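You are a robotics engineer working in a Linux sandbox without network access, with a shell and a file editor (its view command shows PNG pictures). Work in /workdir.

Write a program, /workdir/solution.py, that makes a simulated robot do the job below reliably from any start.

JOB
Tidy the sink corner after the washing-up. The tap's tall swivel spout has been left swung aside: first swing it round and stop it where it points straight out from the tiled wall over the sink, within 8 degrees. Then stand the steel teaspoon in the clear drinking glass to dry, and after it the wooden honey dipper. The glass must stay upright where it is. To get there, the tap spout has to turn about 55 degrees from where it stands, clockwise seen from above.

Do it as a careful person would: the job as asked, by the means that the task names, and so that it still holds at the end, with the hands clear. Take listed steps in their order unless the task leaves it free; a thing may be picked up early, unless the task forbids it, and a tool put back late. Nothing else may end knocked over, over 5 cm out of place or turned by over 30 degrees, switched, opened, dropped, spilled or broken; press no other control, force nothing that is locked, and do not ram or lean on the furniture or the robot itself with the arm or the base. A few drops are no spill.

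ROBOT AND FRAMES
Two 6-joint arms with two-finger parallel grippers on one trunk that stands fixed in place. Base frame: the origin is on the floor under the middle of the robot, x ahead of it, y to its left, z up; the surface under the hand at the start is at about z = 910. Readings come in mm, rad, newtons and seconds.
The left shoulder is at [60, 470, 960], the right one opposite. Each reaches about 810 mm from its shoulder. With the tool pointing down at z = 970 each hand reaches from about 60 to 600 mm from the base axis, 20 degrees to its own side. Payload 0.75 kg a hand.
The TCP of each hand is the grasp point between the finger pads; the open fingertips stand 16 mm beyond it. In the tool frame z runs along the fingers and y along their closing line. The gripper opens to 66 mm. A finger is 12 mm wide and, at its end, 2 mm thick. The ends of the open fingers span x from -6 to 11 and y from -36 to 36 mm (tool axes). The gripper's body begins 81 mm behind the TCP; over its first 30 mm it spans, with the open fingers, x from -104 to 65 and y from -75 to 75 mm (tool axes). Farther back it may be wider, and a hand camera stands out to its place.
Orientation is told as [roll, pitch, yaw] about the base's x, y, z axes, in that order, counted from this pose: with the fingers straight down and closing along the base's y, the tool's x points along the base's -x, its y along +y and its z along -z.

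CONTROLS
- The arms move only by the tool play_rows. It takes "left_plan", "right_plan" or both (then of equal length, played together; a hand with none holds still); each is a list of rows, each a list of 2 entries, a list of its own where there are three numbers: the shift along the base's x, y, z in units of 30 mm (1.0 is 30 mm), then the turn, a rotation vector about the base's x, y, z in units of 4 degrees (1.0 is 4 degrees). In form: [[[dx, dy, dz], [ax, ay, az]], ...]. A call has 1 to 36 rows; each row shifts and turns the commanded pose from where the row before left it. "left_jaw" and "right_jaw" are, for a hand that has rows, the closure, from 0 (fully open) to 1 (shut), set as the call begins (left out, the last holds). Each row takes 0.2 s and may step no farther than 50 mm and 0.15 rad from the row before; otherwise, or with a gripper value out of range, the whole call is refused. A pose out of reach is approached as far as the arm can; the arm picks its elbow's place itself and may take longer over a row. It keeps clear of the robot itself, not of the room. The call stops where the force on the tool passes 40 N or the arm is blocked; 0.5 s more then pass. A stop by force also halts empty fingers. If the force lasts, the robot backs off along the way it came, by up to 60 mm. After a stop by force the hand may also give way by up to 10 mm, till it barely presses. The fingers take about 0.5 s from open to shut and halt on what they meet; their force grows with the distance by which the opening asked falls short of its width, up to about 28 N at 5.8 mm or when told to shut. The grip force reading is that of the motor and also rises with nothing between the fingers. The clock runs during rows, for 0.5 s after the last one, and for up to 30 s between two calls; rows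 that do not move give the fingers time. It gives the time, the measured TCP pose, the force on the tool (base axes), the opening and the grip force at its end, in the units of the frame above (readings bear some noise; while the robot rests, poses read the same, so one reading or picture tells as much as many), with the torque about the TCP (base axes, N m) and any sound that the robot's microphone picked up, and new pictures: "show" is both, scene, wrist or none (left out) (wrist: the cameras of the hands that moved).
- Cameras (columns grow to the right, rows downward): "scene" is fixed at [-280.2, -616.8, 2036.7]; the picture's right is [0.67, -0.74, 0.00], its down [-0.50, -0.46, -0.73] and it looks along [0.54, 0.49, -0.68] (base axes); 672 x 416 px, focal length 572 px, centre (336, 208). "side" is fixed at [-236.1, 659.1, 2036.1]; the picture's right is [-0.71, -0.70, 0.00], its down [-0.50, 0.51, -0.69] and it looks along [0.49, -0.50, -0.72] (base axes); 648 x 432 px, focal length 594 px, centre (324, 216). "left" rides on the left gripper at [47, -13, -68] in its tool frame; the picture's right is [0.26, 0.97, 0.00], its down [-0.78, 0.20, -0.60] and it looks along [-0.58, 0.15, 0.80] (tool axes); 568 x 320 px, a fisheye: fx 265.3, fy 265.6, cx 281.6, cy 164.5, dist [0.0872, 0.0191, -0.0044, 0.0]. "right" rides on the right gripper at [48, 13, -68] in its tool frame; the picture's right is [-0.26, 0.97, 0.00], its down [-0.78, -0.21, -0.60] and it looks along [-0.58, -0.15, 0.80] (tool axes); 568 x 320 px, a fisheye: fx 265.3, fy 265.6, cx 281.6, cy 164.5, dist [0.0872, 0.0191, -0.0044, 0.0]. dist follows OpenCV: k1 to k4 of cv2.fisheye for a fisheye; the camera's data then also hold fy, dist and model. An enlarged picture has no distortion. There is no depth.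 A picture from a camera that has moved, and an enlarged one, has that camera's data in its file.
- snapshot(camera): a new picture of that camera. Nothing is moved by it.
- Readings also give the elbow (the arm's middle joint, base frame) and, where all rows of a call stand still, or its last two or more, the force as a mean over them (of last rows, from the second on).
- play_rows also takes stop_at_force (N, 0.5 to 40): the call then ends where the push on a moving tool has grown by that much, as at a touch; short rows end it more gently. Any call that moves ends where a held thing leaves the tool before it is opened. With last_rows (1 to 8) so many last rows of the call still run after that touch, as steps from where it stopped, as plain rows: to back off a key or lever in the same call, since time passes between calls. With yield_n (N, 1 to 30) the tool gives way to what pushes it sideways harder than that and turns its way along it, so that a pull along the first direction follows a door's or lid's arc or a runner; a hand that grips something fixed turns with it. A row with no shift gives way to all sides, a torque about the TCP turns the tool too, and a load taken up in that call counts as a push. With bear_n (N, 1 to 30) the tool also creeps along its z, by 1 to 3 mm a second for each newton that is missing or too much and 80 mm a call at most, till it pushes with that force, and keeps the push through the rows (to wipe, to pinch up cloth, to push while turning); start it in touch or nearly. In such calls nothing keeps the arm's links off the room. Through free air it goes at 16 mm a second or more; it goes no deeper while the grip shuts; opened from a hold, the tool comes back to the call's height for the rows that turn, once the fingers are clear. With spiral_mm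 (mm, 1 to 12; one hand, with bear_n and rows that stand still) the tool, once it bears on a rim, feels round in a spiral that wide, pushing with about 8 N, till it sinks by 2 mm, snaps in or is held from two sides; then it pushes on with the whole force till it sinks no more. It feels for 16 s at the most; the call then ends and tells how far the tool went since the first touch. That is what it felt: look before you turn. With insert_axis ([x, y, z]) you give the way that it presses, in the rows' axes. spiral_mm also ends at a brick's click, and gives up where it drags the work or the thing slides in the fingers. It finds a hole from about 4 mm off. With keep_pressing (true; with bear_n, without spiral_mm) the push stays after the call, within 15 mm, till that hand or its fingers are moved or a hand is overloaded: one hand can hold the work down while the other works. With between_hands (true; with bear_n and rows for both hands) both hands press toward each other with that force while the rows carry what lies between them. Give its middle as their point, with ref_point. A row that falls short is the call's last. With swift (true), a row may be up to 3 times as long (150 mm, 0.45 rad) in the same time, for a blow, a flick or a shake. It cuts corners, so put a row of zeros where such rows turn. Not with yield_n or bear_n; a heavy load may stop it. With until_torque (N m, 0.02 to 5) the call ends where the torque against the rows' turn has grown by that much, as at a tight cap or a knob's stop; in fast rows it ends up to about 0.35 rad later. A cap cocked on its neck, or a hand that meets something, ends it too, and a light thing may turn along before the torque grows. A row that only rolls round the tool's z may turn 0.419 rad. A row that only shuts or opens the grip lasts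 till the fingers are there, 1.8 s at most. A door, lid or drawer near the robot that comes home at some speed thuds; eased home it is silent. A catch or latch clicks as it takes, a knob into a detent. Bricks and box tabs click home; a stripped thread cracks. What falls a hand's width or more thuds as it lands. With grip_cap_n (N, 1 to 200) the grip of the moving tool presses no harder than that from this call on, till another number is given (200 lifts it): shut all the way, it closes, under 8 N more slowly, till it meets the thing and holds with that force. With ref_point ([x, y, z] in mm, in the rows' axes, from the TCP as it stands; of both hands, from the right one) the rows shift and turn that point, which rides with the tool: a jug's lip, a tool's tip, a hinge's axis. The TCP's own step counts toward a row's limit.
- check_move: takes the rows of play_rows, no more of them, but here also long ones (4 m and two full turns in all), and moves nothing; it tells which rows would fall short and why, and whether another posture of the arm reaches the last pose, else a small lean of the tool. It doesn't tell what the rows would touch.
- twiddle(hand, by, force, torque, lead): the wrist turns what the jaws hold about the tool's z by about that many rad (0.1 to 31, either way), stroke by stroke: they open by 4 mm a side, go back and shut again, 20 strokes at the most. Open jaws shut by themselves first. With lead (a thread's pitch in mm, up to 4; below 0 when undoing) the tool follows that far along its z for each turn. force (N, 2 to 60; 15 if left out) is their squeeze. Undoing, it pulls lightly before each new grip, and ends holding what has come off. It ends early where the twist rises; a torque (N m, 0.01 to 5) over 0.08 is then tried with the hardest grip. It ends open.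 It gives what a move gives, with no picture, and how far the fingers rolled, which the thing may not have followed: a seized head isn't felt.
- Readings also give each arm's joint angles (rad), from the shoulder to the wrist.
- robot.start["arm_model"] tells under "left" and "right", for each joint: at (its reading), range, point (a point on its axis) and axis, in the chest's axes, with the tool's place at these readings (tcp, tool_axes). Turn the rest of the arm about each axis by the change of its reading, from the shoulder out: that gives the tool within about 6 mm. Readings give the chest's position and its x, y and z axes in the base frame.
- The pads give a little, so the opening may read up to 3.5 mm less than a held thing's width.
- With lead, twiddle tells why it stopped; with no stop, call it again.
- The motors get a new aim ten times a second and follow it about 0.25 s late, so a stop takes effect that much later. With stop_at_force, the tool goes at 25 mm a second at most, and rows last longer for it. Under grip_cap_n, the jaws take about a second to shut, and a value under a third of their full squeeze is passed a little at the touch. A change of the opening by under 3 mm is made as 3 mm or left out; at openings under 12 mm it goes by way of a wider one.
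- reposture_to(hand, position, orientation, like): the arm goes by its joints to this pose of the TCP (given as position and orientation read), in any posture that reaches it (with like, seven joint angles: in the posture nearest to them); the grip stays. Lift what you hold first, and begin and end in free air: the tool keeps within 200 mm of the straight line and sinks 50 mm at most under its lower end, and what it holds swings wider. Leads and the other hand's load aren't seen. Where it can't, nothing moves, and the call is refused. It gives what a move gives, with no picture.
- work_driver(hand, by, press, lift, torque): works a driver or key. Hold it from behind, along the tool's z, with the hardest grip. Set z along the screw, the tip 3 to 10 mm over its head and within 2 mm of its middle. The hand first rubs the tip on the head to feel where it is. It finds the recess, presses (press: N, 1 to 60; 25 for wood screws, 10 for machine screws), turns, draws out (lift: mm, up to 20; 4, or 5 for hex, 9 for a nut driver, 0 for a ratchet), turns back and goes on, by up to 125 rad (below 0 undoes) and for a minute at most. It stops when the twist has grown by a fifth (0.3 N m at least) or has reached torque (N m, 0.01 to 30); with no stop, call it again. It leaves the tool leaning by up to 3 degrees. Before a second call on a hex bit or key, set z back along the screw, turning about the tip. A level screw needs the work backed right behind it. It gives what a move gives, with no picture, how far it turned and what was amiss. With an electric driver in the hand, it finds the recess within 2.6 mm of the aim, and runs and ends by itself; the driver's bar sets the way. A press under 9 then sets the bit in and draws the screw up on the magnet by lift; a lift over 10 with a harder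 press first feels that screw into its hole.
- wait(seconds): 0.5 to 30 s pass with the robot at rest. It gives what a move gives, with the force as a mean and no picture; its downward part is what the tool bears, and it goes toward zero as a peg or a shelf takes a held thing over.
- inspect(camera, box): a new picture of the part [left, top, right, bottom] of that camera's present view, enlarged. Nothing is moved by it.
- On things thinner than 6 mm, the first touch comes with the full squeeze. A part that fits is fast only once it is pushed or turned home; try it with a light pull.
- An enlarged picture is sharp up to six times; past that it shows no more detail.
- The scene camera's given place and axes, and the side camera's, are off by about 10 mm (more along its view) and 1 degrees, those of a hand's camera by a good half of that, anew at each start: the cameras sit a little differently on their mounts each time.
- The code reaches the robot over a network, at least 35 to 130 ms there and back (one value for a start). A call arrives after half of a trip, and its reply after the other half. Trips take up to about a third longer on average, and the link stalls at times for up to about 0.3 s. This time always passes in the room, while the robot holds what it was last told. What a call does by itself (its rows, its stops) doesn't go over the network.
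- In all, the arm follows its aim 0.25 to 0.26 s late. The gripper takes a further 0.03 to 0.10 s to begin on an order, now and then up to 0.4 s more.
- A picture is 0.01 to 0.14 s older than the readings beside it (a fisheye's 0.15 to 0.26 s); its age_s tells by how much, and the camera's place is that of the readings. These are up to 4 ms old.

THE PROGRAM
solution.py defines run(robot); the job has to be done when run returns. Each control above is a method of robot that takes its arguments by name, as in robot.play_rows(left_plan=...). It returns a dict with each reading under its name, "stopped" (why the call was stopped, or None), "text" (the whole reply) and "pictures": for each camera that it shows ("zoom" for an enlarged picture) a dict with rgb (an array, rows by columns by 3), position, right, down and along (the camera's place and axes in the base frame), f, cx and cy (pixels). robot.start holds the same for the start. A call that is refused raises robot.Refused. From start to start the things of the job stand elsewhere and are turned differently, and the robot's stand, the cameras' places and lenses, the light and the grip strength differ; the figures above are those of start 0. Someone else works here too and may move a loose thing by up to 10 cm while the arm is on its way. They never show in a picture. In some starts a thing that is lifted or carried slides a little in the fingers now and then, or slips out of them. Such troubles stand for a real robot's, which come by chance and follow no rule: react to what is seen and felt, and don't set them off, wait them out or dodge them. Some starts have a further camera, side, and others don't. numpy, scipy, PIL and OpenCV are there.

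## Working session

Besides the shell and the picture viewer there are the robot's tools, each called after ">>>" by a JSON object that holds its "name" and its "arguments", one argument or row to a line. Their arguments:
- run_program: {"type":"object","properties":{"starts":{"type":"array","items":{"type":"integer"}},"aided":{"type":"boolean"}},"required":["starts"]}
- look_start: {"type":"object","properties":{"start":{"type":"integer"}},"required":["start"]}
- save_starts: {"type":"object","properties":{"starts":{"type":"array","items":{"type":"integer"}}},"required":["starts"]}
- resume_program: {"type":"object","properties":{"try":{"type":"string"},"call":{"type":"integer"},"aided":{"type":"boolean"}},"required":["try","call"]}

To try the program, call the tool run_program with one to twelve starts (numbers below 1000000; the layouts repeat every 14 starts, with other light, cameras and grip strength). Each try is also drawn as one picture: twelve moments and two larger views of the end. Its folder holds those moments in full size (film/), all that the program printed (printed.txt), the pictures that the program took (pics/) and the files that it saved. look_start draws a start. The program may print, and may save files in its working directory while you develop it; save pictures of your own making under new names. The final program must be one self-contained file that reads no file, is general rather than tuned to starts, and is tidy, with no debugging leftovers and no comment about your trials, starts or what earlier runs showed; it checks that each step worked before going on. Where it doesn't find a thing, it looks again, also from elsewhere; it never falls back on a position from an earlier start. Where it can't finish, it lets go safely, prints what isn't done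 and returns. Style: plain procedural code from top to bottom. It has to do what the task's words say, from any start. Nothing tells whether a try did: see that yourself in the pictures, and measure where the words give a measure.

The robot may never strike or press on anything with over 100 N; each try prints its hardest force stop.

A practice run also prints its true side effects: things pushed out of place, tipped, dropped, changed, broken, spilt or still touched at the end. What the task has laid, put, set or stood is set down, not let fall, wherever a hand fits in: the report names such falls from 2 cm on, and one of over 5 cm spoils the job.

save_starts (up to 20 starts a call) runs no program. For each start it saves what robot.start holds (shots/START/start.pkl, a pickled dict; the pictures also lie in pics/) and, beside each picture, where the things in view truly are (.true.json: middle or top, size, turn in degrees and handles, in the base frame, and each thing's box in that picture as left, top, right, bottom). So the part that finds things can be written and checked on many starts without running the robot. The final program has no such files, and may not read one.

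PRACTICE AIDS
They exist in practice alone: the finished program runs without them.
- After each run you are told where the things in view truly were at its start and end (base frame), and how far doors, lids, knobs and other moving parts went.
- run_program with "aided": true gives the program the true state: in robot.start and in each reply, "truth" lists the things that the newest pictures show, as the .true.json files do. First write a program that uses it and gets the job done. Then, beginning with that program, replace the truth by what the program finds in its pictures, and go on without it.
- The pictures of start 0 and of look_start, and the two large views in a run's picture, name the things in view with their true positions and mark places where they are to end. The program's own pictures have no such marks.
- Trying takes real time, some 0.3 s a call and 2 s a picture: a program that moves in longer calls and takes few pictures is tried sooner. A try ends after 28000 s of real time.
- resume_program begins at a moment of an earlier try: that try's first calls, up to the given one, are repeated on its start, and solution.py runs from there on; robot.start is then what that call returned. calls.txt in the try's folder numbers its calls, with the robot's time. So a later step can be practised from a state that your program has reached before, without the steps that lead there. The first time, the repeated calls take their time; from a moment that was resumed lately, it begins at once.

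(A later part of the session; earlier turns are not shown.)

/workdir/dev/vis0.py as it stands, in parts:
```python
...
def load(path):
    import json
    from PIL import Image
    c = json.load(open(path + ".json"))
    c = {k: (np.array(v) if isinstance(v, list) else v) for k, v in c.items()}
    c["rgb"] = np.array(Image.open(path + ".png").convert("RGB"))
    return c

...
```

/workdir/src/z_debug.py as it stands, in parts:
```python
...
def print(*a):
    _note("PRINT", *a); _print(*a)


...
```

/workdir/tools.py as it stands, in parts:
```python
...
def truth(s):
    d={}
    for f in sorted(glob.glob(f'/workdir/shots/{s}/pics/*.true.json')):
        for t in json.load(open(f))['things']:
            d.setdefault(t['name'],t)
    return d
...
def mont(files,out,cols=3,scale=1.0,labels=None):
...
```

```bash
cd /workdir; cat src/e_plan.py; cat tools.py; cat dev/lib.py; ls dev
```

```text
def make_load(name, stub, tilt, side):
    """How a thing sits in the tool's frame when pinched at stub from its end, with the fingers tilted toward its head."""
    c, s = np.cos(tilt), np.sin(tilt)
    normal = np.array([side * s, 0, -c])
    return {"name": name, "stub": stub, "tilt": tilt, "along": np.array([side * c, 0, s]), "normal": normal,
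            "grip": [0, 0, FINGER_END] + (height(name, stub) - FINGER_HALF * abs(s)) * normal}


def load_points(load, s):
    """Points of the held thing's centre line, at the distances s from the end of its handle."""
    s = np.array(s, float)[..., None]
    rise = height(load["name"], s) - height(load["name"], load["stub"])
    return load["grip"] + (s - load["stub"]) * load["along"] + rise * load["normal"]


def arm_balls(hand, q, width, load=None):
    """Spheres that cover the arm, the hand and its load; the first eight are the fingers."""
    p, R, elbow, wrist = forward(hand, q)
    y = width / 2
    balls = [(0, s * (y + dy), z, r) for s in (-1, 1) for dy, z, r in ((1, 10, 7), (3, -8, 12), (6, -28, 19), (9, -50, 27))]
    balls += [(0, s * dy, z, r) for s in (-1, 1) for dy, z, r in ((y + 12, -76, 22), (55, -96, 27), (28, -102, 30))]
    balls += [(0, 0, z, 36) for z in (-115, -145, -175, -200)]
    balls += [(52, 13 if hand == "right" else -13, -76, 17), (-82, 0, -110, 33), (-45, 0, -130, 20)]
    if load is not None:
        balls += [(*load_points(load, s), r) for s, r in ((5, 5), (65, 6), (90, 7), (110, 14), (128, 14))]
    balls = np.array(balls, float)
    shoulder = S["arm"][hand]["point"][1]
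    links = [wrist + t * (elbow - wrist) for t in np.linspace(0.15, 1, 6)] + [elbow + t * (shoulder - elbow) for t in (0.25, 0.5)]
    centres = np.concatenate([p[:, None] + balls[:, :3] @ R.transpose(0, 2, 1), np.stack(links, 1)], 1)
    return centres, np.r_[balls[:, 3], np.full(len(links), 38.0)]


def clearance(hand, q, width, load=None, near=(), skip=()):
    """Least gap in mm between the arm and the room, for rows of joint angles; the fingers may come near some things."""
    centres, radii = arm_balls(hand, q, width, load)
    gaps = {"counter": centres[..., 2] - COUNTER, "wall": S["wall"] - centres @ flat(S["facing"])}
    for name, posts in S["posts"].items():
        gaps[name] = np.full(centres.shape[:2], np.inf)
        for x, y, radius, top in posts:
            side, above = np.hypot(centres[..., 0] - x, centres[..., 1] - y) - radius, centres[..., 2] - top
            gap = np.hypot(np.maximum(side, 0), np.maximum(above, 0)) + np.minimum(np.maximum(side, above), 0)
            gaps[name] = np.minimum(gaps[name], gap)
    if "arm" not in skip:
        others, sizes = arm_balls(OTHER[hand], joints(OTHER[hand]), 66)
        gaps["arm"] = ball_gaps(centres, others[0], sizes + 10)
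    if S["tap"] is not None:
        spout = tap_spine(*S["tap"])[::2]
        gaps["tap"] = ball_gaps(centres, spout, np.full(len(spout), TAP_TUBE + 15))
    fingers = 30 * (np.arange(len(radii)) < 8)
    return np.min([(gap - radii + fingers * (name in near)).min(1) for name, gap in gaps.items() if name not in skip], 0)


def ball_gaps(points, centres, radii):
    return (cdist(points.reshape(-1, 3), centres.reshape(-1, 3)) - radii).min(1).reshape(points.shape[:-1])


def shortfall(value, good, least):
    return np.where(value < least, np.inf, 2 * np.clip((good - value) / (good - least), 0, 1) ** 2)


def posture(hand, p, R):
    """Joint angles for rows of poses and a cost that is infinite where the arm has no room to correct."""
    q, spare = inverse(hand, p, R)
    limits = S["arm"][hand]["range"]
    room = np.minimum(q - limits[:, 0], limits[:, 1] - q).min(1)
    cost = shortfall(spare, 60, 22) + shortfall(room, 0.4, 0.1) + shortfall(q[:, 4], 0.55, 0.22)
    return q, cost + 0.15 * q[:, 3] ** 2


def add_clearance(cost, hand, q, width, good, least, **args):
    fine = np.isfinite(cost)
    if fine.any():
        cost[fine] += 1.5 * shortfall(clearance(hand, q[fine], width, **args), good, least)
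    return cost


def within_reach(hand, p, R):
    """The points p, drawn level toward the shoulder where the arm would be stretched."""
    p = np.array(p, float, ndmin=2)
    inward = unit((S["arm"][hand]["point"][1] - p) * LEVEL)
    return p + inward * np.clip(1.1 * (32 - inverse(hand, p, R)[1]), 0, 45)[:, None]


def frame(a, b):
    b = unit(b - a * (a * b).sum(-1, keepdims=True))
    return np.stack([a, b, np.cross(a, b)], -1)


def lying_poses(load, points, headings, roll=0.0):
    """TCP and tool axes that go with the load when it lies on the counter at rows of points and headings."""
    along = flat(headings)
    R = frame(along, np.cos(roll) * UP + np.sin(roll) * np.cross(UP, along)) @ frame(load["along"], load["normal"]).T
    grip = points + (load["stub"] - STUB[load["name"]]) * along + height(load["name"], load["stub"]) * UP
    return grip - R @ load["grip"], R


def lying_costs(hand, load, points, headings, roll=0.0):
    p, R = lying_poses(load, points, headings, roll)
    q, cost = posture(hand, p, R)
    above, cost_above = posture(hand, within_reach(hand, p + LIFT * UP, R), R)
    cost += np.where(np.isfinite(cost_above) & (np.abs(above - q).max(1) < 1), 0, np.inf)
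    return q, add_clearance(cost, hand, q, PICK_WIDTH, 28, 9, near=("counter",), skip=(load["name"], "arm"))


def best_spots(load, R, avoid=None):
    """For rows of tool axes: the spot on the glass's floor for the load's tip, and the room that is left round the load."""
    marks = np.array([(LENGTH - 22, SHAPES[load["name"]][:, 2].max()), (75, 4), (50, 4)])
    spots = lattice(span(0, 18, 2), span(0, 18, 2), [0])
    spots = spots if avoid is None else spots[spots @ avoid <= 0]
    from_tip = load_points(load, marks[:, 0]) - load_points(load, LENGTH)
    from_above = (spots[:, None, None] + from_tip @ R.transpose(0, 2, 1)) * LEVEL
    room = GLASS_RADIUS - 8 - np.linalg.norm(from_above, axis=-1)
    if S["stood"] is not None:
        room = np.minimum(room, 3 + ball_gaps(from_above, S["stood"] * LEVEL, SHAPES[SPOON][:, 2]))
    room = (room - marks[:, 1]).min(2)
    return spots[room.argmax(0)], room.max(0)


def placing(load, R, spots):
    """For rows of tool axes: the TCP with the tip down at the spot, and how much higher the rim makes the fingers stay."""
    low = spots + (GLASS_FLOOR + 2) * UP - R @ load_points(load, LENGTH)
    edges = low[:, None] + finger_edges(np.linspace(0, 75, 11)).reshape(-1, 3) @ R.transpose(0, 2, 1)
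    over_glass = np.hypot(edges[..., 0], edges[..., 1]) < GLASS_RADIUS + 8
    short = np.maximum(GLASS_HEIGHT + 7 - np.where(over_glass, edges[..., 2], np.inf).min(1), 0)
    return S["glass"] + low + short[:, None] * UP, short


def plan_stand(hand, load, near=None):
    """The cheapest pose in which the hand has the load down in the glass, if need be near the given joint angles."""
    out = S["glass"] - S["arm"][hand]["point"][1]
    off, lean = np.radians(lattice(span(0, 80, 8), span(6, 16, 4))).T
    ahead = flat(np.arctan2(out[1], out[0]) + off)
    hanging = -np.cos(lean)[:, None] * UP - np.sin(lean)[:, None] * ahead
    R = frame(hanging, ahead) @ frame(unit(load_points(load, LENGTH) - load["grip"]), np.eye(3)[2]).T
    spots, room = best_spots(load, R)
    low, short = placing(load, R, spots)
    q, cost = posture(hand, low, R)
    q_over, cost_over = posture(hand, low + OVER * UP, R)
    cost = np.maximum(cost, cost_over) + np.where(np.abs(q_over - q).max(1) < 1.2, 0, np.inf)
    cost += ((lean - LEAN[load["name"]]) / 0.3) ** 2 + 0.3 * off ** 2 + shortfall(-short, 0, -12) + shortfall(room, 6, -8)
    if near is not None:
        cost += np.abs(q_over - near).sum(1)
    cost = add_clearance(cost, hand, q, PICK_WIDTH, 24, 8, near=("glass", "stood"), skip=("arm", load["name"]))
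    k = np.argmin(cost)
    return {"cost": cost[k], "R": R[k], "low": low[k], "hanging": hanging[k], "q": q[k], "q_over": q_over[k]}


def standing_grips(name):
    """Every hand and load from which the thing can be stood in the glass, with the plan for that."""
    loads = [make_load(name, STUB[name], tilt, side) for tilt in np.radians(span(15, 25, 5)) for side in (-1, 1)]
    grips = [(hand, load, plan_stand(hand, load)) for hand in OTHER for load in loads]
    return [grip for grip in grips if np.isfinite(grip[2]["cost"])]


def direct_costs(grips, points, headings):
    """For each grip and each lying pose, the cost of taking the thing there and standing it in the glass."""
    costs = [np.full(len(points), np.inf)]
    for hand, load, stand in grips:
        q, cost = lying_costs(hand, load, points, headings)
        costs.insert(-1, cost + stand["cost"] + ((load["tilt"] - 0.2) / 0.45) ** 2 + 0.1 * np.abs(stand["q_over"] - q).sum(1))
    return np.array(costs)


def plan_pick(thing):
    """Hand and load with which to take the thing; where no grip leads to the glass, also a handier place to lay it first."""
    name, here = thing["name"], (thing["point"][None], np.array([thing["heading"]]))
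    grips = standing_grips(name)
    costs = direct_costs(grips, *here)[:, 0]
    best = {"cost": costs.min(), "roll": 0.0, "lay": None}
    if np.isfinite(best["cost"]):
        best["hand"], best["load"] = grips[costs.argmin()][:2]
    if best["cost"] < HANDY:
        return best

    places = lattice(span(thing["point"][0], 240, 30), span(thing["point"][1], 240, 30), [COUNTER], span(0, 3, np.pi / 8))
    points, headings = places[:, :3], places[:, 3]
    line = points[:, None] + (np.linspace(0, LENGTH, 6) - STUB[name])[:, None] * flat(headings)[:, None]
    room = np.minimum(find_bare(thing["cam"], thing)(line), np.linalg.norm(line - S["glass"], axis=-1) - GLASS_RADIUS - 10).min(1)
    points, headings, room = points[room > 22], headings[room > 22], room[room > 22]
    if len(points):
        onward = (direct_costs(grips, points, headings).min(0) + shortfall(room, 50, 22) + HANDY / 2
                  + np.linalg.norm(points - thing["point"], axis=1) / 200 + 0.3 * np.abs(wrap(headings - thing["heading"])))
        few = np.argsort(onward)[:150]
        for hand in OTHER:
            for stub, tilt, side, roll in lattice([STUB[name], 72, 86], span(0, 0.9, 0.175), [-1, 1], span(0, 0.6, 0.2)):
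                load = make_load(name, stub, tilt, side)
                q, cost = lying_costs(hand, load, *here, roll)
                cost = cost[0] + (tilt / 0.6) ** 2 + (roll / 0.22) ** 2 + 0.5 * (stub != 72)
                if cost + onward.min() < best["cost"]:
                    q_lay, total = lying_costs(hand, load, points[few], headings[few])
                    total += cost + onward[few] + 0.1 * np.abs(q_lay - q).sum(1)
                    if total.min() < best["cost"]:
                        k = few[total.argmin()]
                        best = {"cost": total.min(), "hand": hand, "load": load, "roll": roll, "lay": (points[k], headings[k])}
    if not np.isfinite(best["cost"]):
        raise Trouble("no hand can take the " + name)
    return best


def view_poses(hand, target, dips, distances):
    """Poses from which the hand camera sees the target between the open fingers, with their sights, joints and costs."""
    out = target - S["arm"][hand]["point"][1]
    off, dip, roll, distance = lattice(span(0, 1.0, 0.167), np.radians(dips), span(0, 2, 1), distances).T
    heading = np.arctan2(out[1], out[0]) + off
    sight = np.cos(dip)[:, None] * flat(heading) - np.sin(dip)[:, None] * UP
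    R = turn(roll[:, None] * sight) @ frame(sight, -flat(heading)) @ frame(BETWEEN_FINGERS, np.array([1.0, 0, 0])).T
    p = target - distance[:, None] * sight - R @ HAND_CAMERA
    q, cost = posture(hand, p, R)
    cost += (distance - distances[0]) / 120 + ((dip - dip.mean()) / 0.25) ** 2 + 0.15 * roll ** 2
    return p, R, sight, q, add_clearance(cost, hand, q, 66, 55, 28)


def plan_watch(hand, stand, sights):
    """A pose from which the free hand sees the glass past the busy arm, from a side that is not among the sights."""
    rim = S["glass"] + GLASS_HEIGHT * UP
    p, R, sight, q, cost = view_poses(hand, rim + 35 * UP, (26, 36, 46), np.arange(270.0, 460, 45))
    theirs, their_sizes = arm_balls(OTHER[hand], np.array([joints(OTHER[hand]), stand["q"]]), 40)
    mine, my_sizes = arm_balls(hand, q, 66)
    cost += shortfall((ball_gaps(mine, theirs, np.tile(their_sizes, 2)) - my_sizes).min(1), 85, 45)
    line = rim + 35 * UP - np.linspace(20, 270, 9)[:, None] * sight[:, None]
    cost += 3 * np.clip(1 - ball_gaps(line, theirs[:, 8:], np.tile(their_sizes[8:], 2)).min(1) / 45, 0, 2)
    cost += 2 * np.abs(sight @ stand["R"][:, 2] + 0.3)
    for other in sights:
        cost += 4 * np.clip((sight @ other - 0.6) / 0.3, 0, 2)
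    for camera in S["drift"]:
        line = np.linspace(rim + 35 * UP, S["robot"].start["pictures"][camera]["position"], 30)[3:]
        cost += np.clip(1 - (ball_gaps(mine, line, 0) - my_sizes).min(1) / 60, 0, 1.5)
    k = np.argmin(cost)
    if not np.isfinite(cost[k]):
        raise Trouble("no place from which to watch the glass")
    return p[k], R[k]
import json,pickle,glob,numpy as np
def truth(s):
    d={}
    for f in sorted(glob.glob(f'/workdir/shots/{s}/pics/*.true.json')):
        for t in json.load(open(f))['things']:
            d.setdefault(t['name'],t)
    return d
def start(s): return pickle.load(open(f'/workdir/shots/{s}/start.pkl','rb'))
from PIL import Image, ImageDraw
def mont(files,out,cols=3,scale=1.0,labels=None):
    ims=[Image.open(f).convert('RGB') if isinstance(f,str) else Image.fromarray(f).convert('RGB') for f in files]
    ims=[i.resize((int(i.width*scale),int(i.height*scale)),Image.LANCZOS) if scale!=1 else i for i in ims]
    w=max(i.width for i in ims)+3;h=max(i.height for i in ims)+3
    W=Image.new('RGB',(w*cols,h*((len(ims)+cols-1)//cols)))
    D=ImageDraw.Draw(W)
    for k,i in enumerate(ims):
        W.paste(i,(w*(k%cols),h*(k//cols)))
        l=labels[k] if labels else (files[k].split('/')[-1] if isinstance(files[k],str) else str(k))
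        D.text((w*(k%cols)+3,h*(k//cols)+2),str(l),fill=(255,0,0))
    W.save(out)
def log(run):
    f=glob.glob(f'/workdir/runs/{run}/log.pkl')[0]
    return [l for l in pickle.load(open(f,'rb')) if l['pic'] is not None]
def show(run,tags=None,cols=4,scale=0.8,out='/workdir/pics/m.png'):
    L=[l for l in log(run) if tags is None or any(l['tag'].startswith(t) for t in tags)]
    mont([l['pic']['rgb'] for l in L],out,cols,scale,labels=[l['tag'] for l in L])
import sys,glob,time,pickle; sys.path[:0]=['/workdir','/workdir/dev']
import tools
for _f in sorted(glob.glob('/workdir/src/[a-y]_*.py')): exec(compile(open(_f).read(),_f,'exec'))
np.set_printoptions(precision=2,suppress=True,linewidth=200)
def draw(cam,rgb,curves,scale=1,im=None,col=(255,0,0),r=1):
    if im is None: im=cv2.resize(rgb,None,fx=scale,fy=scale,interpolation=cv2.INTER_CUBIC)
    for u,v in ((project(cam,curves).reshape(-1,2)+.5)*scale-.5):
        if abs(u)<1e4 and abs(v)<1e4: cv2.circle(im,(int(round(u)),int(round(v))),r,col,-1)
    return im
def lying_curves(cam,th):
    a=flat(np.array([th['heading']])); sh=SHAPES[th['name']]
    sp=thing_spine(th['name'],th['point'][None]-STUB[th['name']]*a,a,UP[None])
    return outline(cam,sp,sh[:,2],np.cross(UP,a),sh[:,3])
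def crop(im,uv,h):
    u,v=int(uv[0]),int(uv[1]); u=min(max(u,0),im.shape[1]); v=min(max(v,0),im.shape[0])
    return np.pad(im,((h,h),(h,h),(0,0)))[v:v+2*h,u:u+2*h].copy()
RUN6=(1,2,3,4,5,6,8,9,11,12,13)
def held_curves(cam,name,h):
    sh=SHAPES[name]; o=h['grip']-h['stub']*h['along']-np.interp(h['stub'],*sh[:,:2].T)*h['normal']
    sp=thing_spine(name,o[None],h['along'][None],h['normal'][None])
    return outline(cam,sp,sh[:,2],np.cross(h['normal'],h['along'])[None],sh[:,3]),o
def ring(g): return g+92*UP+GLASS_RADIUS*flat(np.linspace(0,6.28,30))
def fingers(h,load,R):
    depth=np.linspace(2,42,6)[:,None]
    return h['grip']-R@load['grip']+np.array([np.hstack([sx*(5.3+0.29*depth),sy*(5.5+0.16*depth),16-depth]) for sx in(-1,1) for sy in(-1,1)])@R.T
base.py
e1.py
e2.py
exp_common.py
lib.py
move.py
plan.py
t_bare.py
t_by.py
t_col.py
t_feat.py
t_gshape.py
t_hand.py
t_held.py
t_hull.py
t_ik.py
t_lay.py
t_lying.py
t_plan.py
t_plan2.py
t_plan3.py
t_scene.py
t_shape.py
t_stood.py
t_survey.py
t_tap.py
t_tap2.py
t_tap3.py
t_tap4.py
t_tap5.py
t_tap6.py
vis0.py
```

```bash
cd /workdir; cat runs/009_start1/notes.txt | cut -c1-330; ls runs/009_start10 runs/009_start10/pics | head -80
```

```text
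    0 #4   tap scene [801.1 348.4 900.5] 236.31 0.78
    0 #7   tap scene [800.2 348.9 901.1] 236.38 0.70
    0 #7   tap side [783.4 347.5 906. ] 235.72 0.74
    0 #8   tap side [780.7 347.5 909.6] 235.72 0.77
    9 #11   mouth [14.9  6.  10.4] 0.50
   12 #14   mouth [ 7.3  6.  10.7] 0.44
   20 #17   shut 21.60 8.10
   25 #22 SPOUT -77.61 true 0.00
   27 #23 STOPPED stopped in row 5 (left hand): the force on the tool passed its limit at 40 N (the readings are from after the stop); the commanded pose is now the measured one [('left', [-7.7, -0.2, -0.9], array([154.]))]
   27 #27 SPOUT -79.12 true -1.80
   32 #29 led -79.12 facing 0.44
   36 #34 SPOUT -1.47 true -1.90
   36 #46   glass scene [19.4  9.8] 0.84
   36 #46   glass side [-3.8  8.5] 0.83
   36 #46   lying tea scene  err [7.2 7.8] 1 sure 0.63
   36 #46   lying tea side  err [12.9  7.2] 1 sure 0.50
   36 #46   lying hon scene  err [ 8.2 11.7] 1 sure 0.84
   36 #46   lying hon side  err [11.8 10.1] -1 sure 0.87
   36 #46 PLAN teaspoon left cost 0.75 tilt 20.00 side -1.00 stub 42.00 roll 0.00 lay None
   54 #49   lying tea left  err [1.2 7. ] 1 sure 0.55
   60 #55   lying tea left close err [ 3.9 -0.5] 1 sure 0.68
   63 #58   fine [-1.   0.4 -0.8]
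   72 #69   touch [ 0.7  0.5 -2.8] [0.6, 2.6, 19.9]
   74 #70   shut 6.50 29.80
   91 #82   held ['scene 0.69', 'side 0.40', 'right 0.70'] sure [43. 51.] d [ 1.1  1.  11.2] stub 44.82 turn 5 tip [ -2.3  -9.2 153.6] mid [  7.9 -12.4 222.8] true [ 13.  -8. 222.] tilt 81 yaw 143.0 z [1062.0, 1202.0] glass [358.0, 22.0]
   91 #82 SPOT [-6.  2.  0.] pitch 33 short [3.7] room [15.3]
  102 #89   sink 12 blocked [-0.7  1.4  1.6] [3.6, -8.1, 6.0]
  102 #89   fine [-0.1 -0.9  0. ]
  102 #96   held ['scene 0.50', 'side 0.34', 'right 0.70'] sure [47. 54.] d [0.1 2.3 1.9] stub 39.51 turn 3 tip [ -7.    8.6 111.3] mid [  2.4   3.9 180.5] true [  8.   3. 181.] tilt 82 yaw 149.0 z [1021.0, 1162.0] glass [358.0, 22.0]
  106 #98   fine [-1.2  0.3 -0.3]
  106 #105   held ['scene 0.52', 'side 0.29', 'right 0.68'] sure [39. 50.] d [ 1.9  2.  -4. ] stub 41.91 turn 4 tip [-11.5   5.9 110.7] mid [  2.7  -0.1 179. ] true [  8.  -3. 182.] tilt 81 yaw 144.0 z [1022.0, 1162.0] glass [358.0, 22.0]
  116 #113   fine [ 1.5 -0.7  0.1]
  116 #120   held ['scene 0.61', 'side 0.30', 'right 0.66'] sure [51. 60.] d [-1.7 -2.4  2. ] stub 46.86 turn 5 tip [  3.8  -1.2 115.9] mid [ 11.8  -7.8 185.1] true [ 15.  -7. 182.] tilt 81 yaw 144.0 z [1022.0, 1162.0] glass [358.0, 22.0]
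  120 #122   fine [-0.5  0.8 -0.3]
  120 #129   held ['scene 0.54', 'side 0.30', 'right 0.68'] sure [35. 54.] d [-0.7 -9.4  1.1] stub 49.83 turn 2 tip [-10.2  -5.7 120.3] mid [  0.8 -13.4 189. ] true [  5.  -3. 181.] tilt 81 yaw 143.0 z [1021.0, 1161.0] glass [358.0, 22.0]
  138 #148   sink 5  [-0.1 -0.5  0.8] [0.6, -2.2, 5.9]
  138 #155   held ['scene 0.47', 'side 0.21', 'right 0.72'] sure [61.] d [0.7 0.7 2.5] stub 48.09 turn 5 tip [-9.1  5.6 47.4] mid [  4.4  -4.5 115.4] true [  7.   2. 104.] tilt 82 yaw 149.0 z [944.0, 1084.0] glass [358.0, 22.0]
  147 #163   sink 4 blocked [1.7 0.1 8.1] [1.4, -3.4, 10.2]
  147 #170   held ['scene 0.54', 'side 0.22', 'right 0.52'] sure [50. 50.] d [ 0.8  9.4 -4.7] stub 44.34 turn 1 tip [-5.4 12.3 15.5] mid [ 7.5  3.6 83.8] true [10.  1. 80.] tilt 81 yaw 147.0 z [920.0, 1061.0] glass [358.0, 22.0]
  166 #182 STOOD ['scene 0.79', 'side 0.82', 'right 0.66'] [52. 41. 24.] hd 132 mid [13.  -7.7 71.6] true [11. -6. 67.] tilt 54 yaw 138.0 z [916.0, 1038.0] glass [358.0, 22.0]
  179 #196   glass scene [7.3 8.6] 0.80
  179 #196   glass side [10.5  7.1] 0.79
  179 #196   lying hon scene  err [10.4 10.7] 1 sure 0.84
  179 #196   lying hon side  err [10.3 10.1] -1 sure 0.85
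  179 #196 PLAN honey dipper right cost 3.09 tilt -10.00 side 1.00 stub 24.00 roll 0.00 lay None
  194 #199   lying hon right  err [  4.8 -13. ] 0 sure 0.87
  200 #205   lying hon right close err [ 1.  -5.6] 1 sure 0.81
  202 #207   lying hon right close err [ 2.8 -5.4] 1 sure 0.80
  206 #212   fine [-0.6  0.1 -0.2]
  215 #222   touch [ 0.9 -0.3 -1.1] [4.9, 5.9, 17.5]
  216 #223   shut 7.20 30.10
  232 #235   held ['scene 0.81', 'side 0.60', 'left 0.78'] sure [71. 61. 77.] d [29.1 -6.8 10.1] stub 21.12 turn 4 tip [ 20.8 -21.3 154.4] mid [ 24.3 -16.3 224.3] true [ 19. -16. 225.] tilt 90 yaw -165.0 z [1064.0, 1205.0] glass [358.0, 22.0]
  232 #235 STOOD [] [53. 27. 45.] hd 130 mid [ 14.3 -10.3  68.6] true [11. -6. 67.] tilt 54 yaw 138.0 z [916.0, 1038.0] glass [358.0, 22.0]
  232 #235 SPOT [ -2. -18.   0.] pitch -8 short [0.] room [2.5]
  246 #243   sink 12  [-0.6 -0.5 -2. ] [-1.3, -0.1, 4.7]
  250 #248   fine [-0.6  0.3  0.2]
  250 #255   held ['scene 0.71', 'side 0.57', 'left 0.78'] sure [58. 73. 74.] d [-8.2  7.  -2.4] stub 24.42 turn 4 tip [ -6.8 -16.8 108.4] mid [ -7.5  -9.2 178.1] true [ -6. -14. 177.] tilt 89 yaw -144.0 z [1017.0, 1158.0] glass [358.0, 22.0]
  258 #261   fine [-0.4  0.3 -0.8]
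  258 #268   held ['scene 0.71', 'side 0.58', 'left 0.79'] sure [58. 60. 75.] d [-1.9  3.7  0.5] stub 26.16 turn 1 tip [ -4.  -16.7 110.1] mid [ -4.9  -7.4 179.7] true [ -2. -15. 175.] tilt 89 yaw -145.0 z [1014.0, 1155.0] glass [358.0, 22.0]
  273 #282   sink 5  [-0.4 -0.1  1.3] [0.8, 0.3, 5.2]
  273 #289   held ['scene 0.72', 'side 0.59', 'left 0.76'] sure [72. 58. 71.] d [ 6.1 -6.4 -1. ] stub 21.33 turn 4 tip [ -2.  -20.   33.3] mid [  0.6 -13.7 103.2] true [  0. -16. 102.] tilt 88 yaw -132.0 z [942.0, 1083.0] glass [358.0, 22.0]
  282 #296   sink 4 blocked [ 0.3 -0.1  6. ] [1.7, 1.8, 10.3]
  282 #303   held ['scene 0.70', 'side 0.54', 'left 0.77'] sure [69. 47. 77.] d [ 0.2  0.8 -7.5] stub 25.77 turn 2 tip [ -1.8 -18.8  10.3] mid [  1.2 -11.9  80.1] true [  0. -14.  82.] tilt 88 yaw -133.0 z [921.0, 1062.0] glass [358.0, 22.0]
  300 #316 STOOD ['scene 0.79', 'side 0.60', 'left 0.73'] [62. 50. 75.] hd -83 mid [-3.3 13.1 66.3] true [-6. 11. 71.] tilt 57 yaw -89.0 z [915.0, 1047.0] glass [358.0, 22.0]
  311 #319 PRINT Done.
  311 #319 END real 624 s true [13. -4. 67.] tilt 54 yaw 142.0 z [917.0, 1038.0] glass [358.0, 22.0] | true [-6. 11. 71.] tilt 57 yaw -89.0 z [915.0, 1047.0] glass [358.0, 22.0]
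runs/009_start10:
calls.txt
film
film.png
log.pkl
notes.txt
pics
printed.txt
solution.py

runs/009_start10/pics:
000_left.json
000_left.png
000_right.json
000_right.png
000_scene.json
000_scene.png
000_side.json
000_side.png
001_zoom.json
001_zoom.png
002_zoom.json
002_zoom.png
003_zoom.json
003_zoom.png
004_zoom.json
004_zoom.png
005_zoom.json
005_zoom.png
006_zoom.json
006_zoom.png
007_zoom.json
007_zoom.png
008_zoom.json
008_zoom.png
012_zoom.json
012_zoom.png
014_zoom.json
014_zoom.png
020_zoom.json
020_zoom.png
021_zoom.json
021_zoom.png
022_zoom.json
022_zoom.png
023_zoom.json
023_zoom.png
025_zoom.json
025_zoom.png
026_zoom.json
026_zoom.png
027_zoom.json
027_zoom.png
028_zoom.json
028_zoom.png
035_zoom.json
035_zoom.png
036_zoom.json
036_zoom.png
037_zoom.json
037_zoom.png
038_zoom.json
038_zoom.png
041_zoom.json
041_zoom.png
044_zoom.json
044_zoom.png
050_zoom.json
050_zoom.png
051_zoom.json
051_zoom.png
052_zoom.json
052_zoom.png
053_zoom.json
053_zoom.png
055_zoom.json
055_zoom.png
056_zoom.json
056_zoom.png
057_zoom.json
```

```bash
cd /workdir; sed -n 10,36p runs/009_start10/calls.txt | cut -c1-200; ls runs/009_start10/pics | grep png | sed -n 14,26p; python -c "
import tools
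tools.mont(['runs/009_start10/pics/020_zoom.png','runs/009_start10/pics/022_zoom.png','runs/009_start10/pics/035_zoom.png','runs/009_start10/pics/037_zoom.png','runs/009_start1/pics/022_zoom.png','runs/009_start1/pics/024_zoom.png'],'pics/m.png',3,0.8)" ; ls runs/009_start1/pics | grep png | sed -n 12,24p; grep -h -E "SPOUT|STOPPED|mouth" runs/009_start{2,7}/notes.txt runs/008*/notes.txt | cut -c1-200
```

```text
10 8.6 s play_rows
11 8.7 s inspect
12 10.6 s play_rows
13 10.7 s inspect
14 12.7 s play_rows
15 17.7 s play_rows
16 23.1 s play_rows
17 23.2 s inspect
18 23.4 s inspect
19 23.5 s inspect
20 23.7 s inspect
21 25.7 s play_rows
22 25.8 s inspect
23 25.9 s inspect
24 26.1 s inspect
25 26.2 s inspect
26 28.5 s play_rows
27 30.5 s play_rows
28 35.1 s play_rows
29 35.9 s play_rows
30 36.0 s inspect
31 36.2 s inspect
32 36.3 s inspect
33 36.4 s inspect
34 40.8 s play_rows
35 40.9 s inspect
36 43.2 s play_rows
014_zoom.png
020_zoom.png
021_zoom.png
022_zoom.png
023_zoom.png
025_zoom.png
026_zoom.png
027_zoom.png
028_zoom.png
035_zoom.png
036_zoom.png
037_zoom.png
038_zoom.png
008_zoom.png
012_zoom.png
015_zoom.png
023_zoom.png
024_zoom.png
025_zoom.png
026_zoom.png
028_zoom.png
029_zoom.png
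030_zoom.png
031_zoom.png
037_zoom.png
038_zoom.png
    8 #11   mouth [ 0.1  3.8 -2.4] 0.54
   11 #14   mouth [ 3.2  2.8 -2. ] 0.45
   23 #21 SPOUT 0.55 true 0.20
   32 #28 SPOUT 0.10 true 0.20
    7 #8   mouth [-7.5 -0.8 18.8] 0.55
    9 #10   mouth [ 6.3  2.2 18.5] 0.40
   22 #16 SPOUT 4.83 true 5.20
   24 #19 SPOUT -1.87 true -0.10
   26 #22 SPOUT -1.50 true 0.40
   27 #25 SPOUT 0.30 true 1.80
   36 #31 SPOUT 0.47 true 1.80
    8 #11   mouth [17.2 -8.4 13.8] 0.56
   11 #13   mouth [11.2 -3.  13. ] 0.46
   33 #24 SPOUT -2.30 true -2.70
    9 #11   mouth [13.6  7.6  9.9] 0.53
   11 #13   mouth [14.1  4.8  9.9] 0.40
   34 #24 SPOUT -4.20 true -5.10
   38 #26   mouth [18.   2.8 -7. ] 0.60
   41 #29   mouth [13.8  3.  -3.2] 0.51
   58 #40 SPOUT -4.64 true -3.60
   62 #42   mouth [34.3 -0.1  8.1] 0.60
   66 #45   mouth [38.3  0.7  4.7] 0.52
   83 #56 SPOUT -0.41 true -1.00
  316 #288 STOPPED stopped in row 5 (right hand): the force on the tool passed its limit at 40 N (the readings are from after the stop); the commanded pose is now the measured one [('right', [2.5, 3.1Traceback (most recent call last):
  File "<string>", line 3, in <module>
    tools.mont(['runs/009_start10/pics/020_zoom.png','runs/009_start10/pics/022_zoom.png','runs/009_start10/pics/035_zoom.png','runs/009_start10/pics/037_zoom.png','runs/009_start1/pics/022_zoom.png','runs/009_start1/pics/024_zoom.png'],'pics/m.png',3,0.8)
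    ~~~~~~~~~~^^^^^^^^^^^^^^^^^^^^^^^^^^^^^^^^^^^^^^^^^^^^^^^^^^^^^^^^^^^^^^^^^^^^^^^^^^^^^^^^^^^^^^^^^^^^^^^^^^^^^^^^^^^^^^^^^^^^^^^^^^^^^^^^^^^^^^^^^^^^^^^^^^^^^^^^^^^^^^^^^^^^^^^^^^^^^^^^^^^^^^^^^^^^^^^^^^^^^^^^^^^^^^^^^^^^^^^^^^^^^^^^^^^^^^^^^^^^^^^^^^
  File "/workdir/tools.py", line 11, in mont
    ims=[Image.open(f).convert('RGB') if isinstance(f,str) else Image.fromarray(f).convert('RGB') for f in files]
         ~~~~~~~~~~^^^
    fp = builtins.open(filename, "rb")
FileNotFoundError: [Errno 2] No such file or directory: 'runs/009_start1/pics/022_zoom.png'
```

```bash
cd /workdir; python -c "
import tools
tools.mont(['runs/009_start10/pics/020_zoom.png','runs/009_start10/pics/022_zoom.png','runs/009_start10/pics/035_zoom.png','runs/009_start10/pics/037_zoom.png','runs/009_start1/pics/023_zoom.png','runs/009_start1/pics/025_zoom.png'],'pics/m.png',3,0.8)"
```

```text
(no output)
```

View /workdir/pics/m.png

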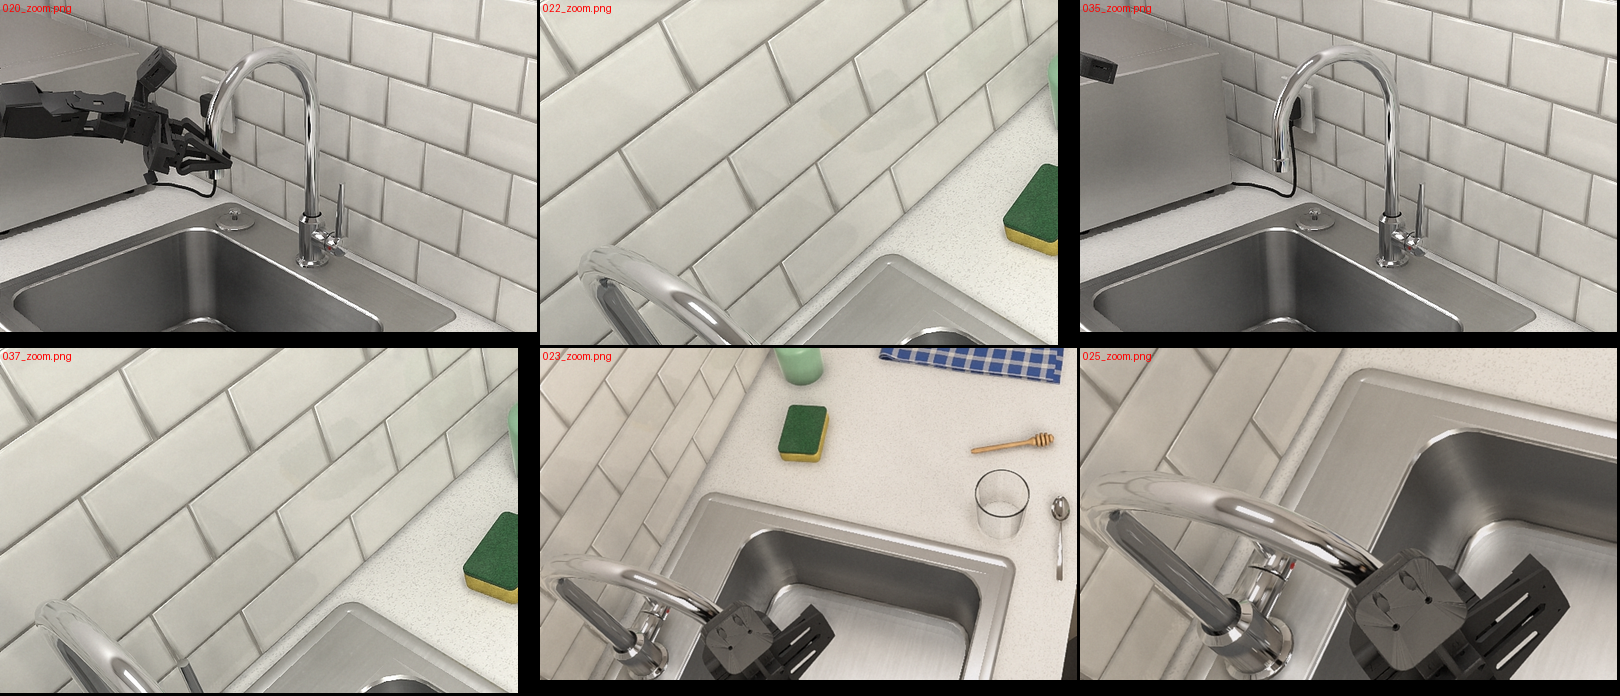

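```bash
cd /workdir; for k in 001 002 003 004 005 006 007 008 020 021 022 023; do python -c "
import json;d=json.load(open('runs/009_start10/pics/${k}_zoom.json'));print('$k',{k:d[k] for k in d if k in('position','f','cx','cy','camera','box','width','height')})"; done; cat runs/009_start10/pics/000_scene.json; python -c "
import tools;print(tools.truth(10)['tap spout']);print(tools.truth(1)['tap spout'])
tools.mont(['runs/009_start10/pics/000_scene.png','runs/009_start10/pics/000_side.png','runs/009_start1/pics/000_scene.png','runs/009_start1/pics/000_side.png'],'pics/m.png',2,1)"
```

```text
001 {'position': [-103.5, -617.9, 1611.8], 'f': 641.8, 'cx': 310.9, 'cy': 126.0}
002 {'position': [121.3, 502.1, 1870.1], 'f': 668.7, 'cx': 397.6, 'cy': 166.9}
003 {'position': [-103.5, -617.9, 1611.8], 'f': 617.8, 'cx': 221.1, 'cy': 206.7}
004 {'position': [121.3, 502.1, 1870.1], 'f': 544.9, 'cx': 324.0, 'cy': 216.0}
005 {'position': [-103.5, -617.9, 1611.8], 'f': 1204.5, 'cx': 396.2, 'cy': 402.9}
006 {'position': [121.3, 502.1, 1870.1], 'f': 696.4, 'cx': 414.1, 'cy': 155.9}
007 {'position': [121.3, 502.1, 1870.1], 'f': 1384.7, 'cx': 823.3, 'cy': 310.0}
008 {'position': [121.3, 502.1, 1870.1], 'f': 1392.9, 'cx': 828.2, 'cy': -120.1}
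020 {'position': [-103.5, -617.9, 1611.8], 'f': 1174.9, 'cx': 396.0, 'cy': 393.0}
021 {'position': [121.3, 502.1, 1870.1], 'f': 702.7, 'cx': 417.8, 'cy': 153.5}
022 {'position': [121.3, 502.1, 1870.1], 'f': 1401.2, 'cx': 833.1, 'cy': 306.0}
023 {'position': [121.3, 502.1, 1870.1], 'f': 1401.2, 'cx': 833.1, 'cy': -123.4}
{"position": [-103.5, -617.9, 1611.8], "right": [0.7265, -0.6871, 0.0], "down": [-0.3496, -0.3697, -0.8609], "along": [0.5915, 0.6255, -0.5088], "f": 460.4, "cx": 336.0, "cy": 208.0, "age_s": 0.12}{'name': 'tap spout', 'centre': [733.0, 281.0, 1182.0], 'handles': [[669.0, 189.0, 1146.0]], 'moves': 'turns', 'axis': [0.0, 0.0, 1.0], 'pivot': [778.0, 345.0, 1002.0], 'now': 55.0, 'shut_open': [0.0, 60.0], 'box': [4, 263, 209, 467]}
{'name': 'tap spout', 'centre': [733.0, 281.0, 1182.0], 'handles': [[669.0, 189.0, 1146.0]], 'moves': 'turns', 'axis': [0.0, 0.0, 1.0], 'pivot': [778.0, 345.0, 1002.0], 'now': 55.0, 'shut_open': [0.0, 60.0], 'box': [-5, 258, 196, 467]}
```

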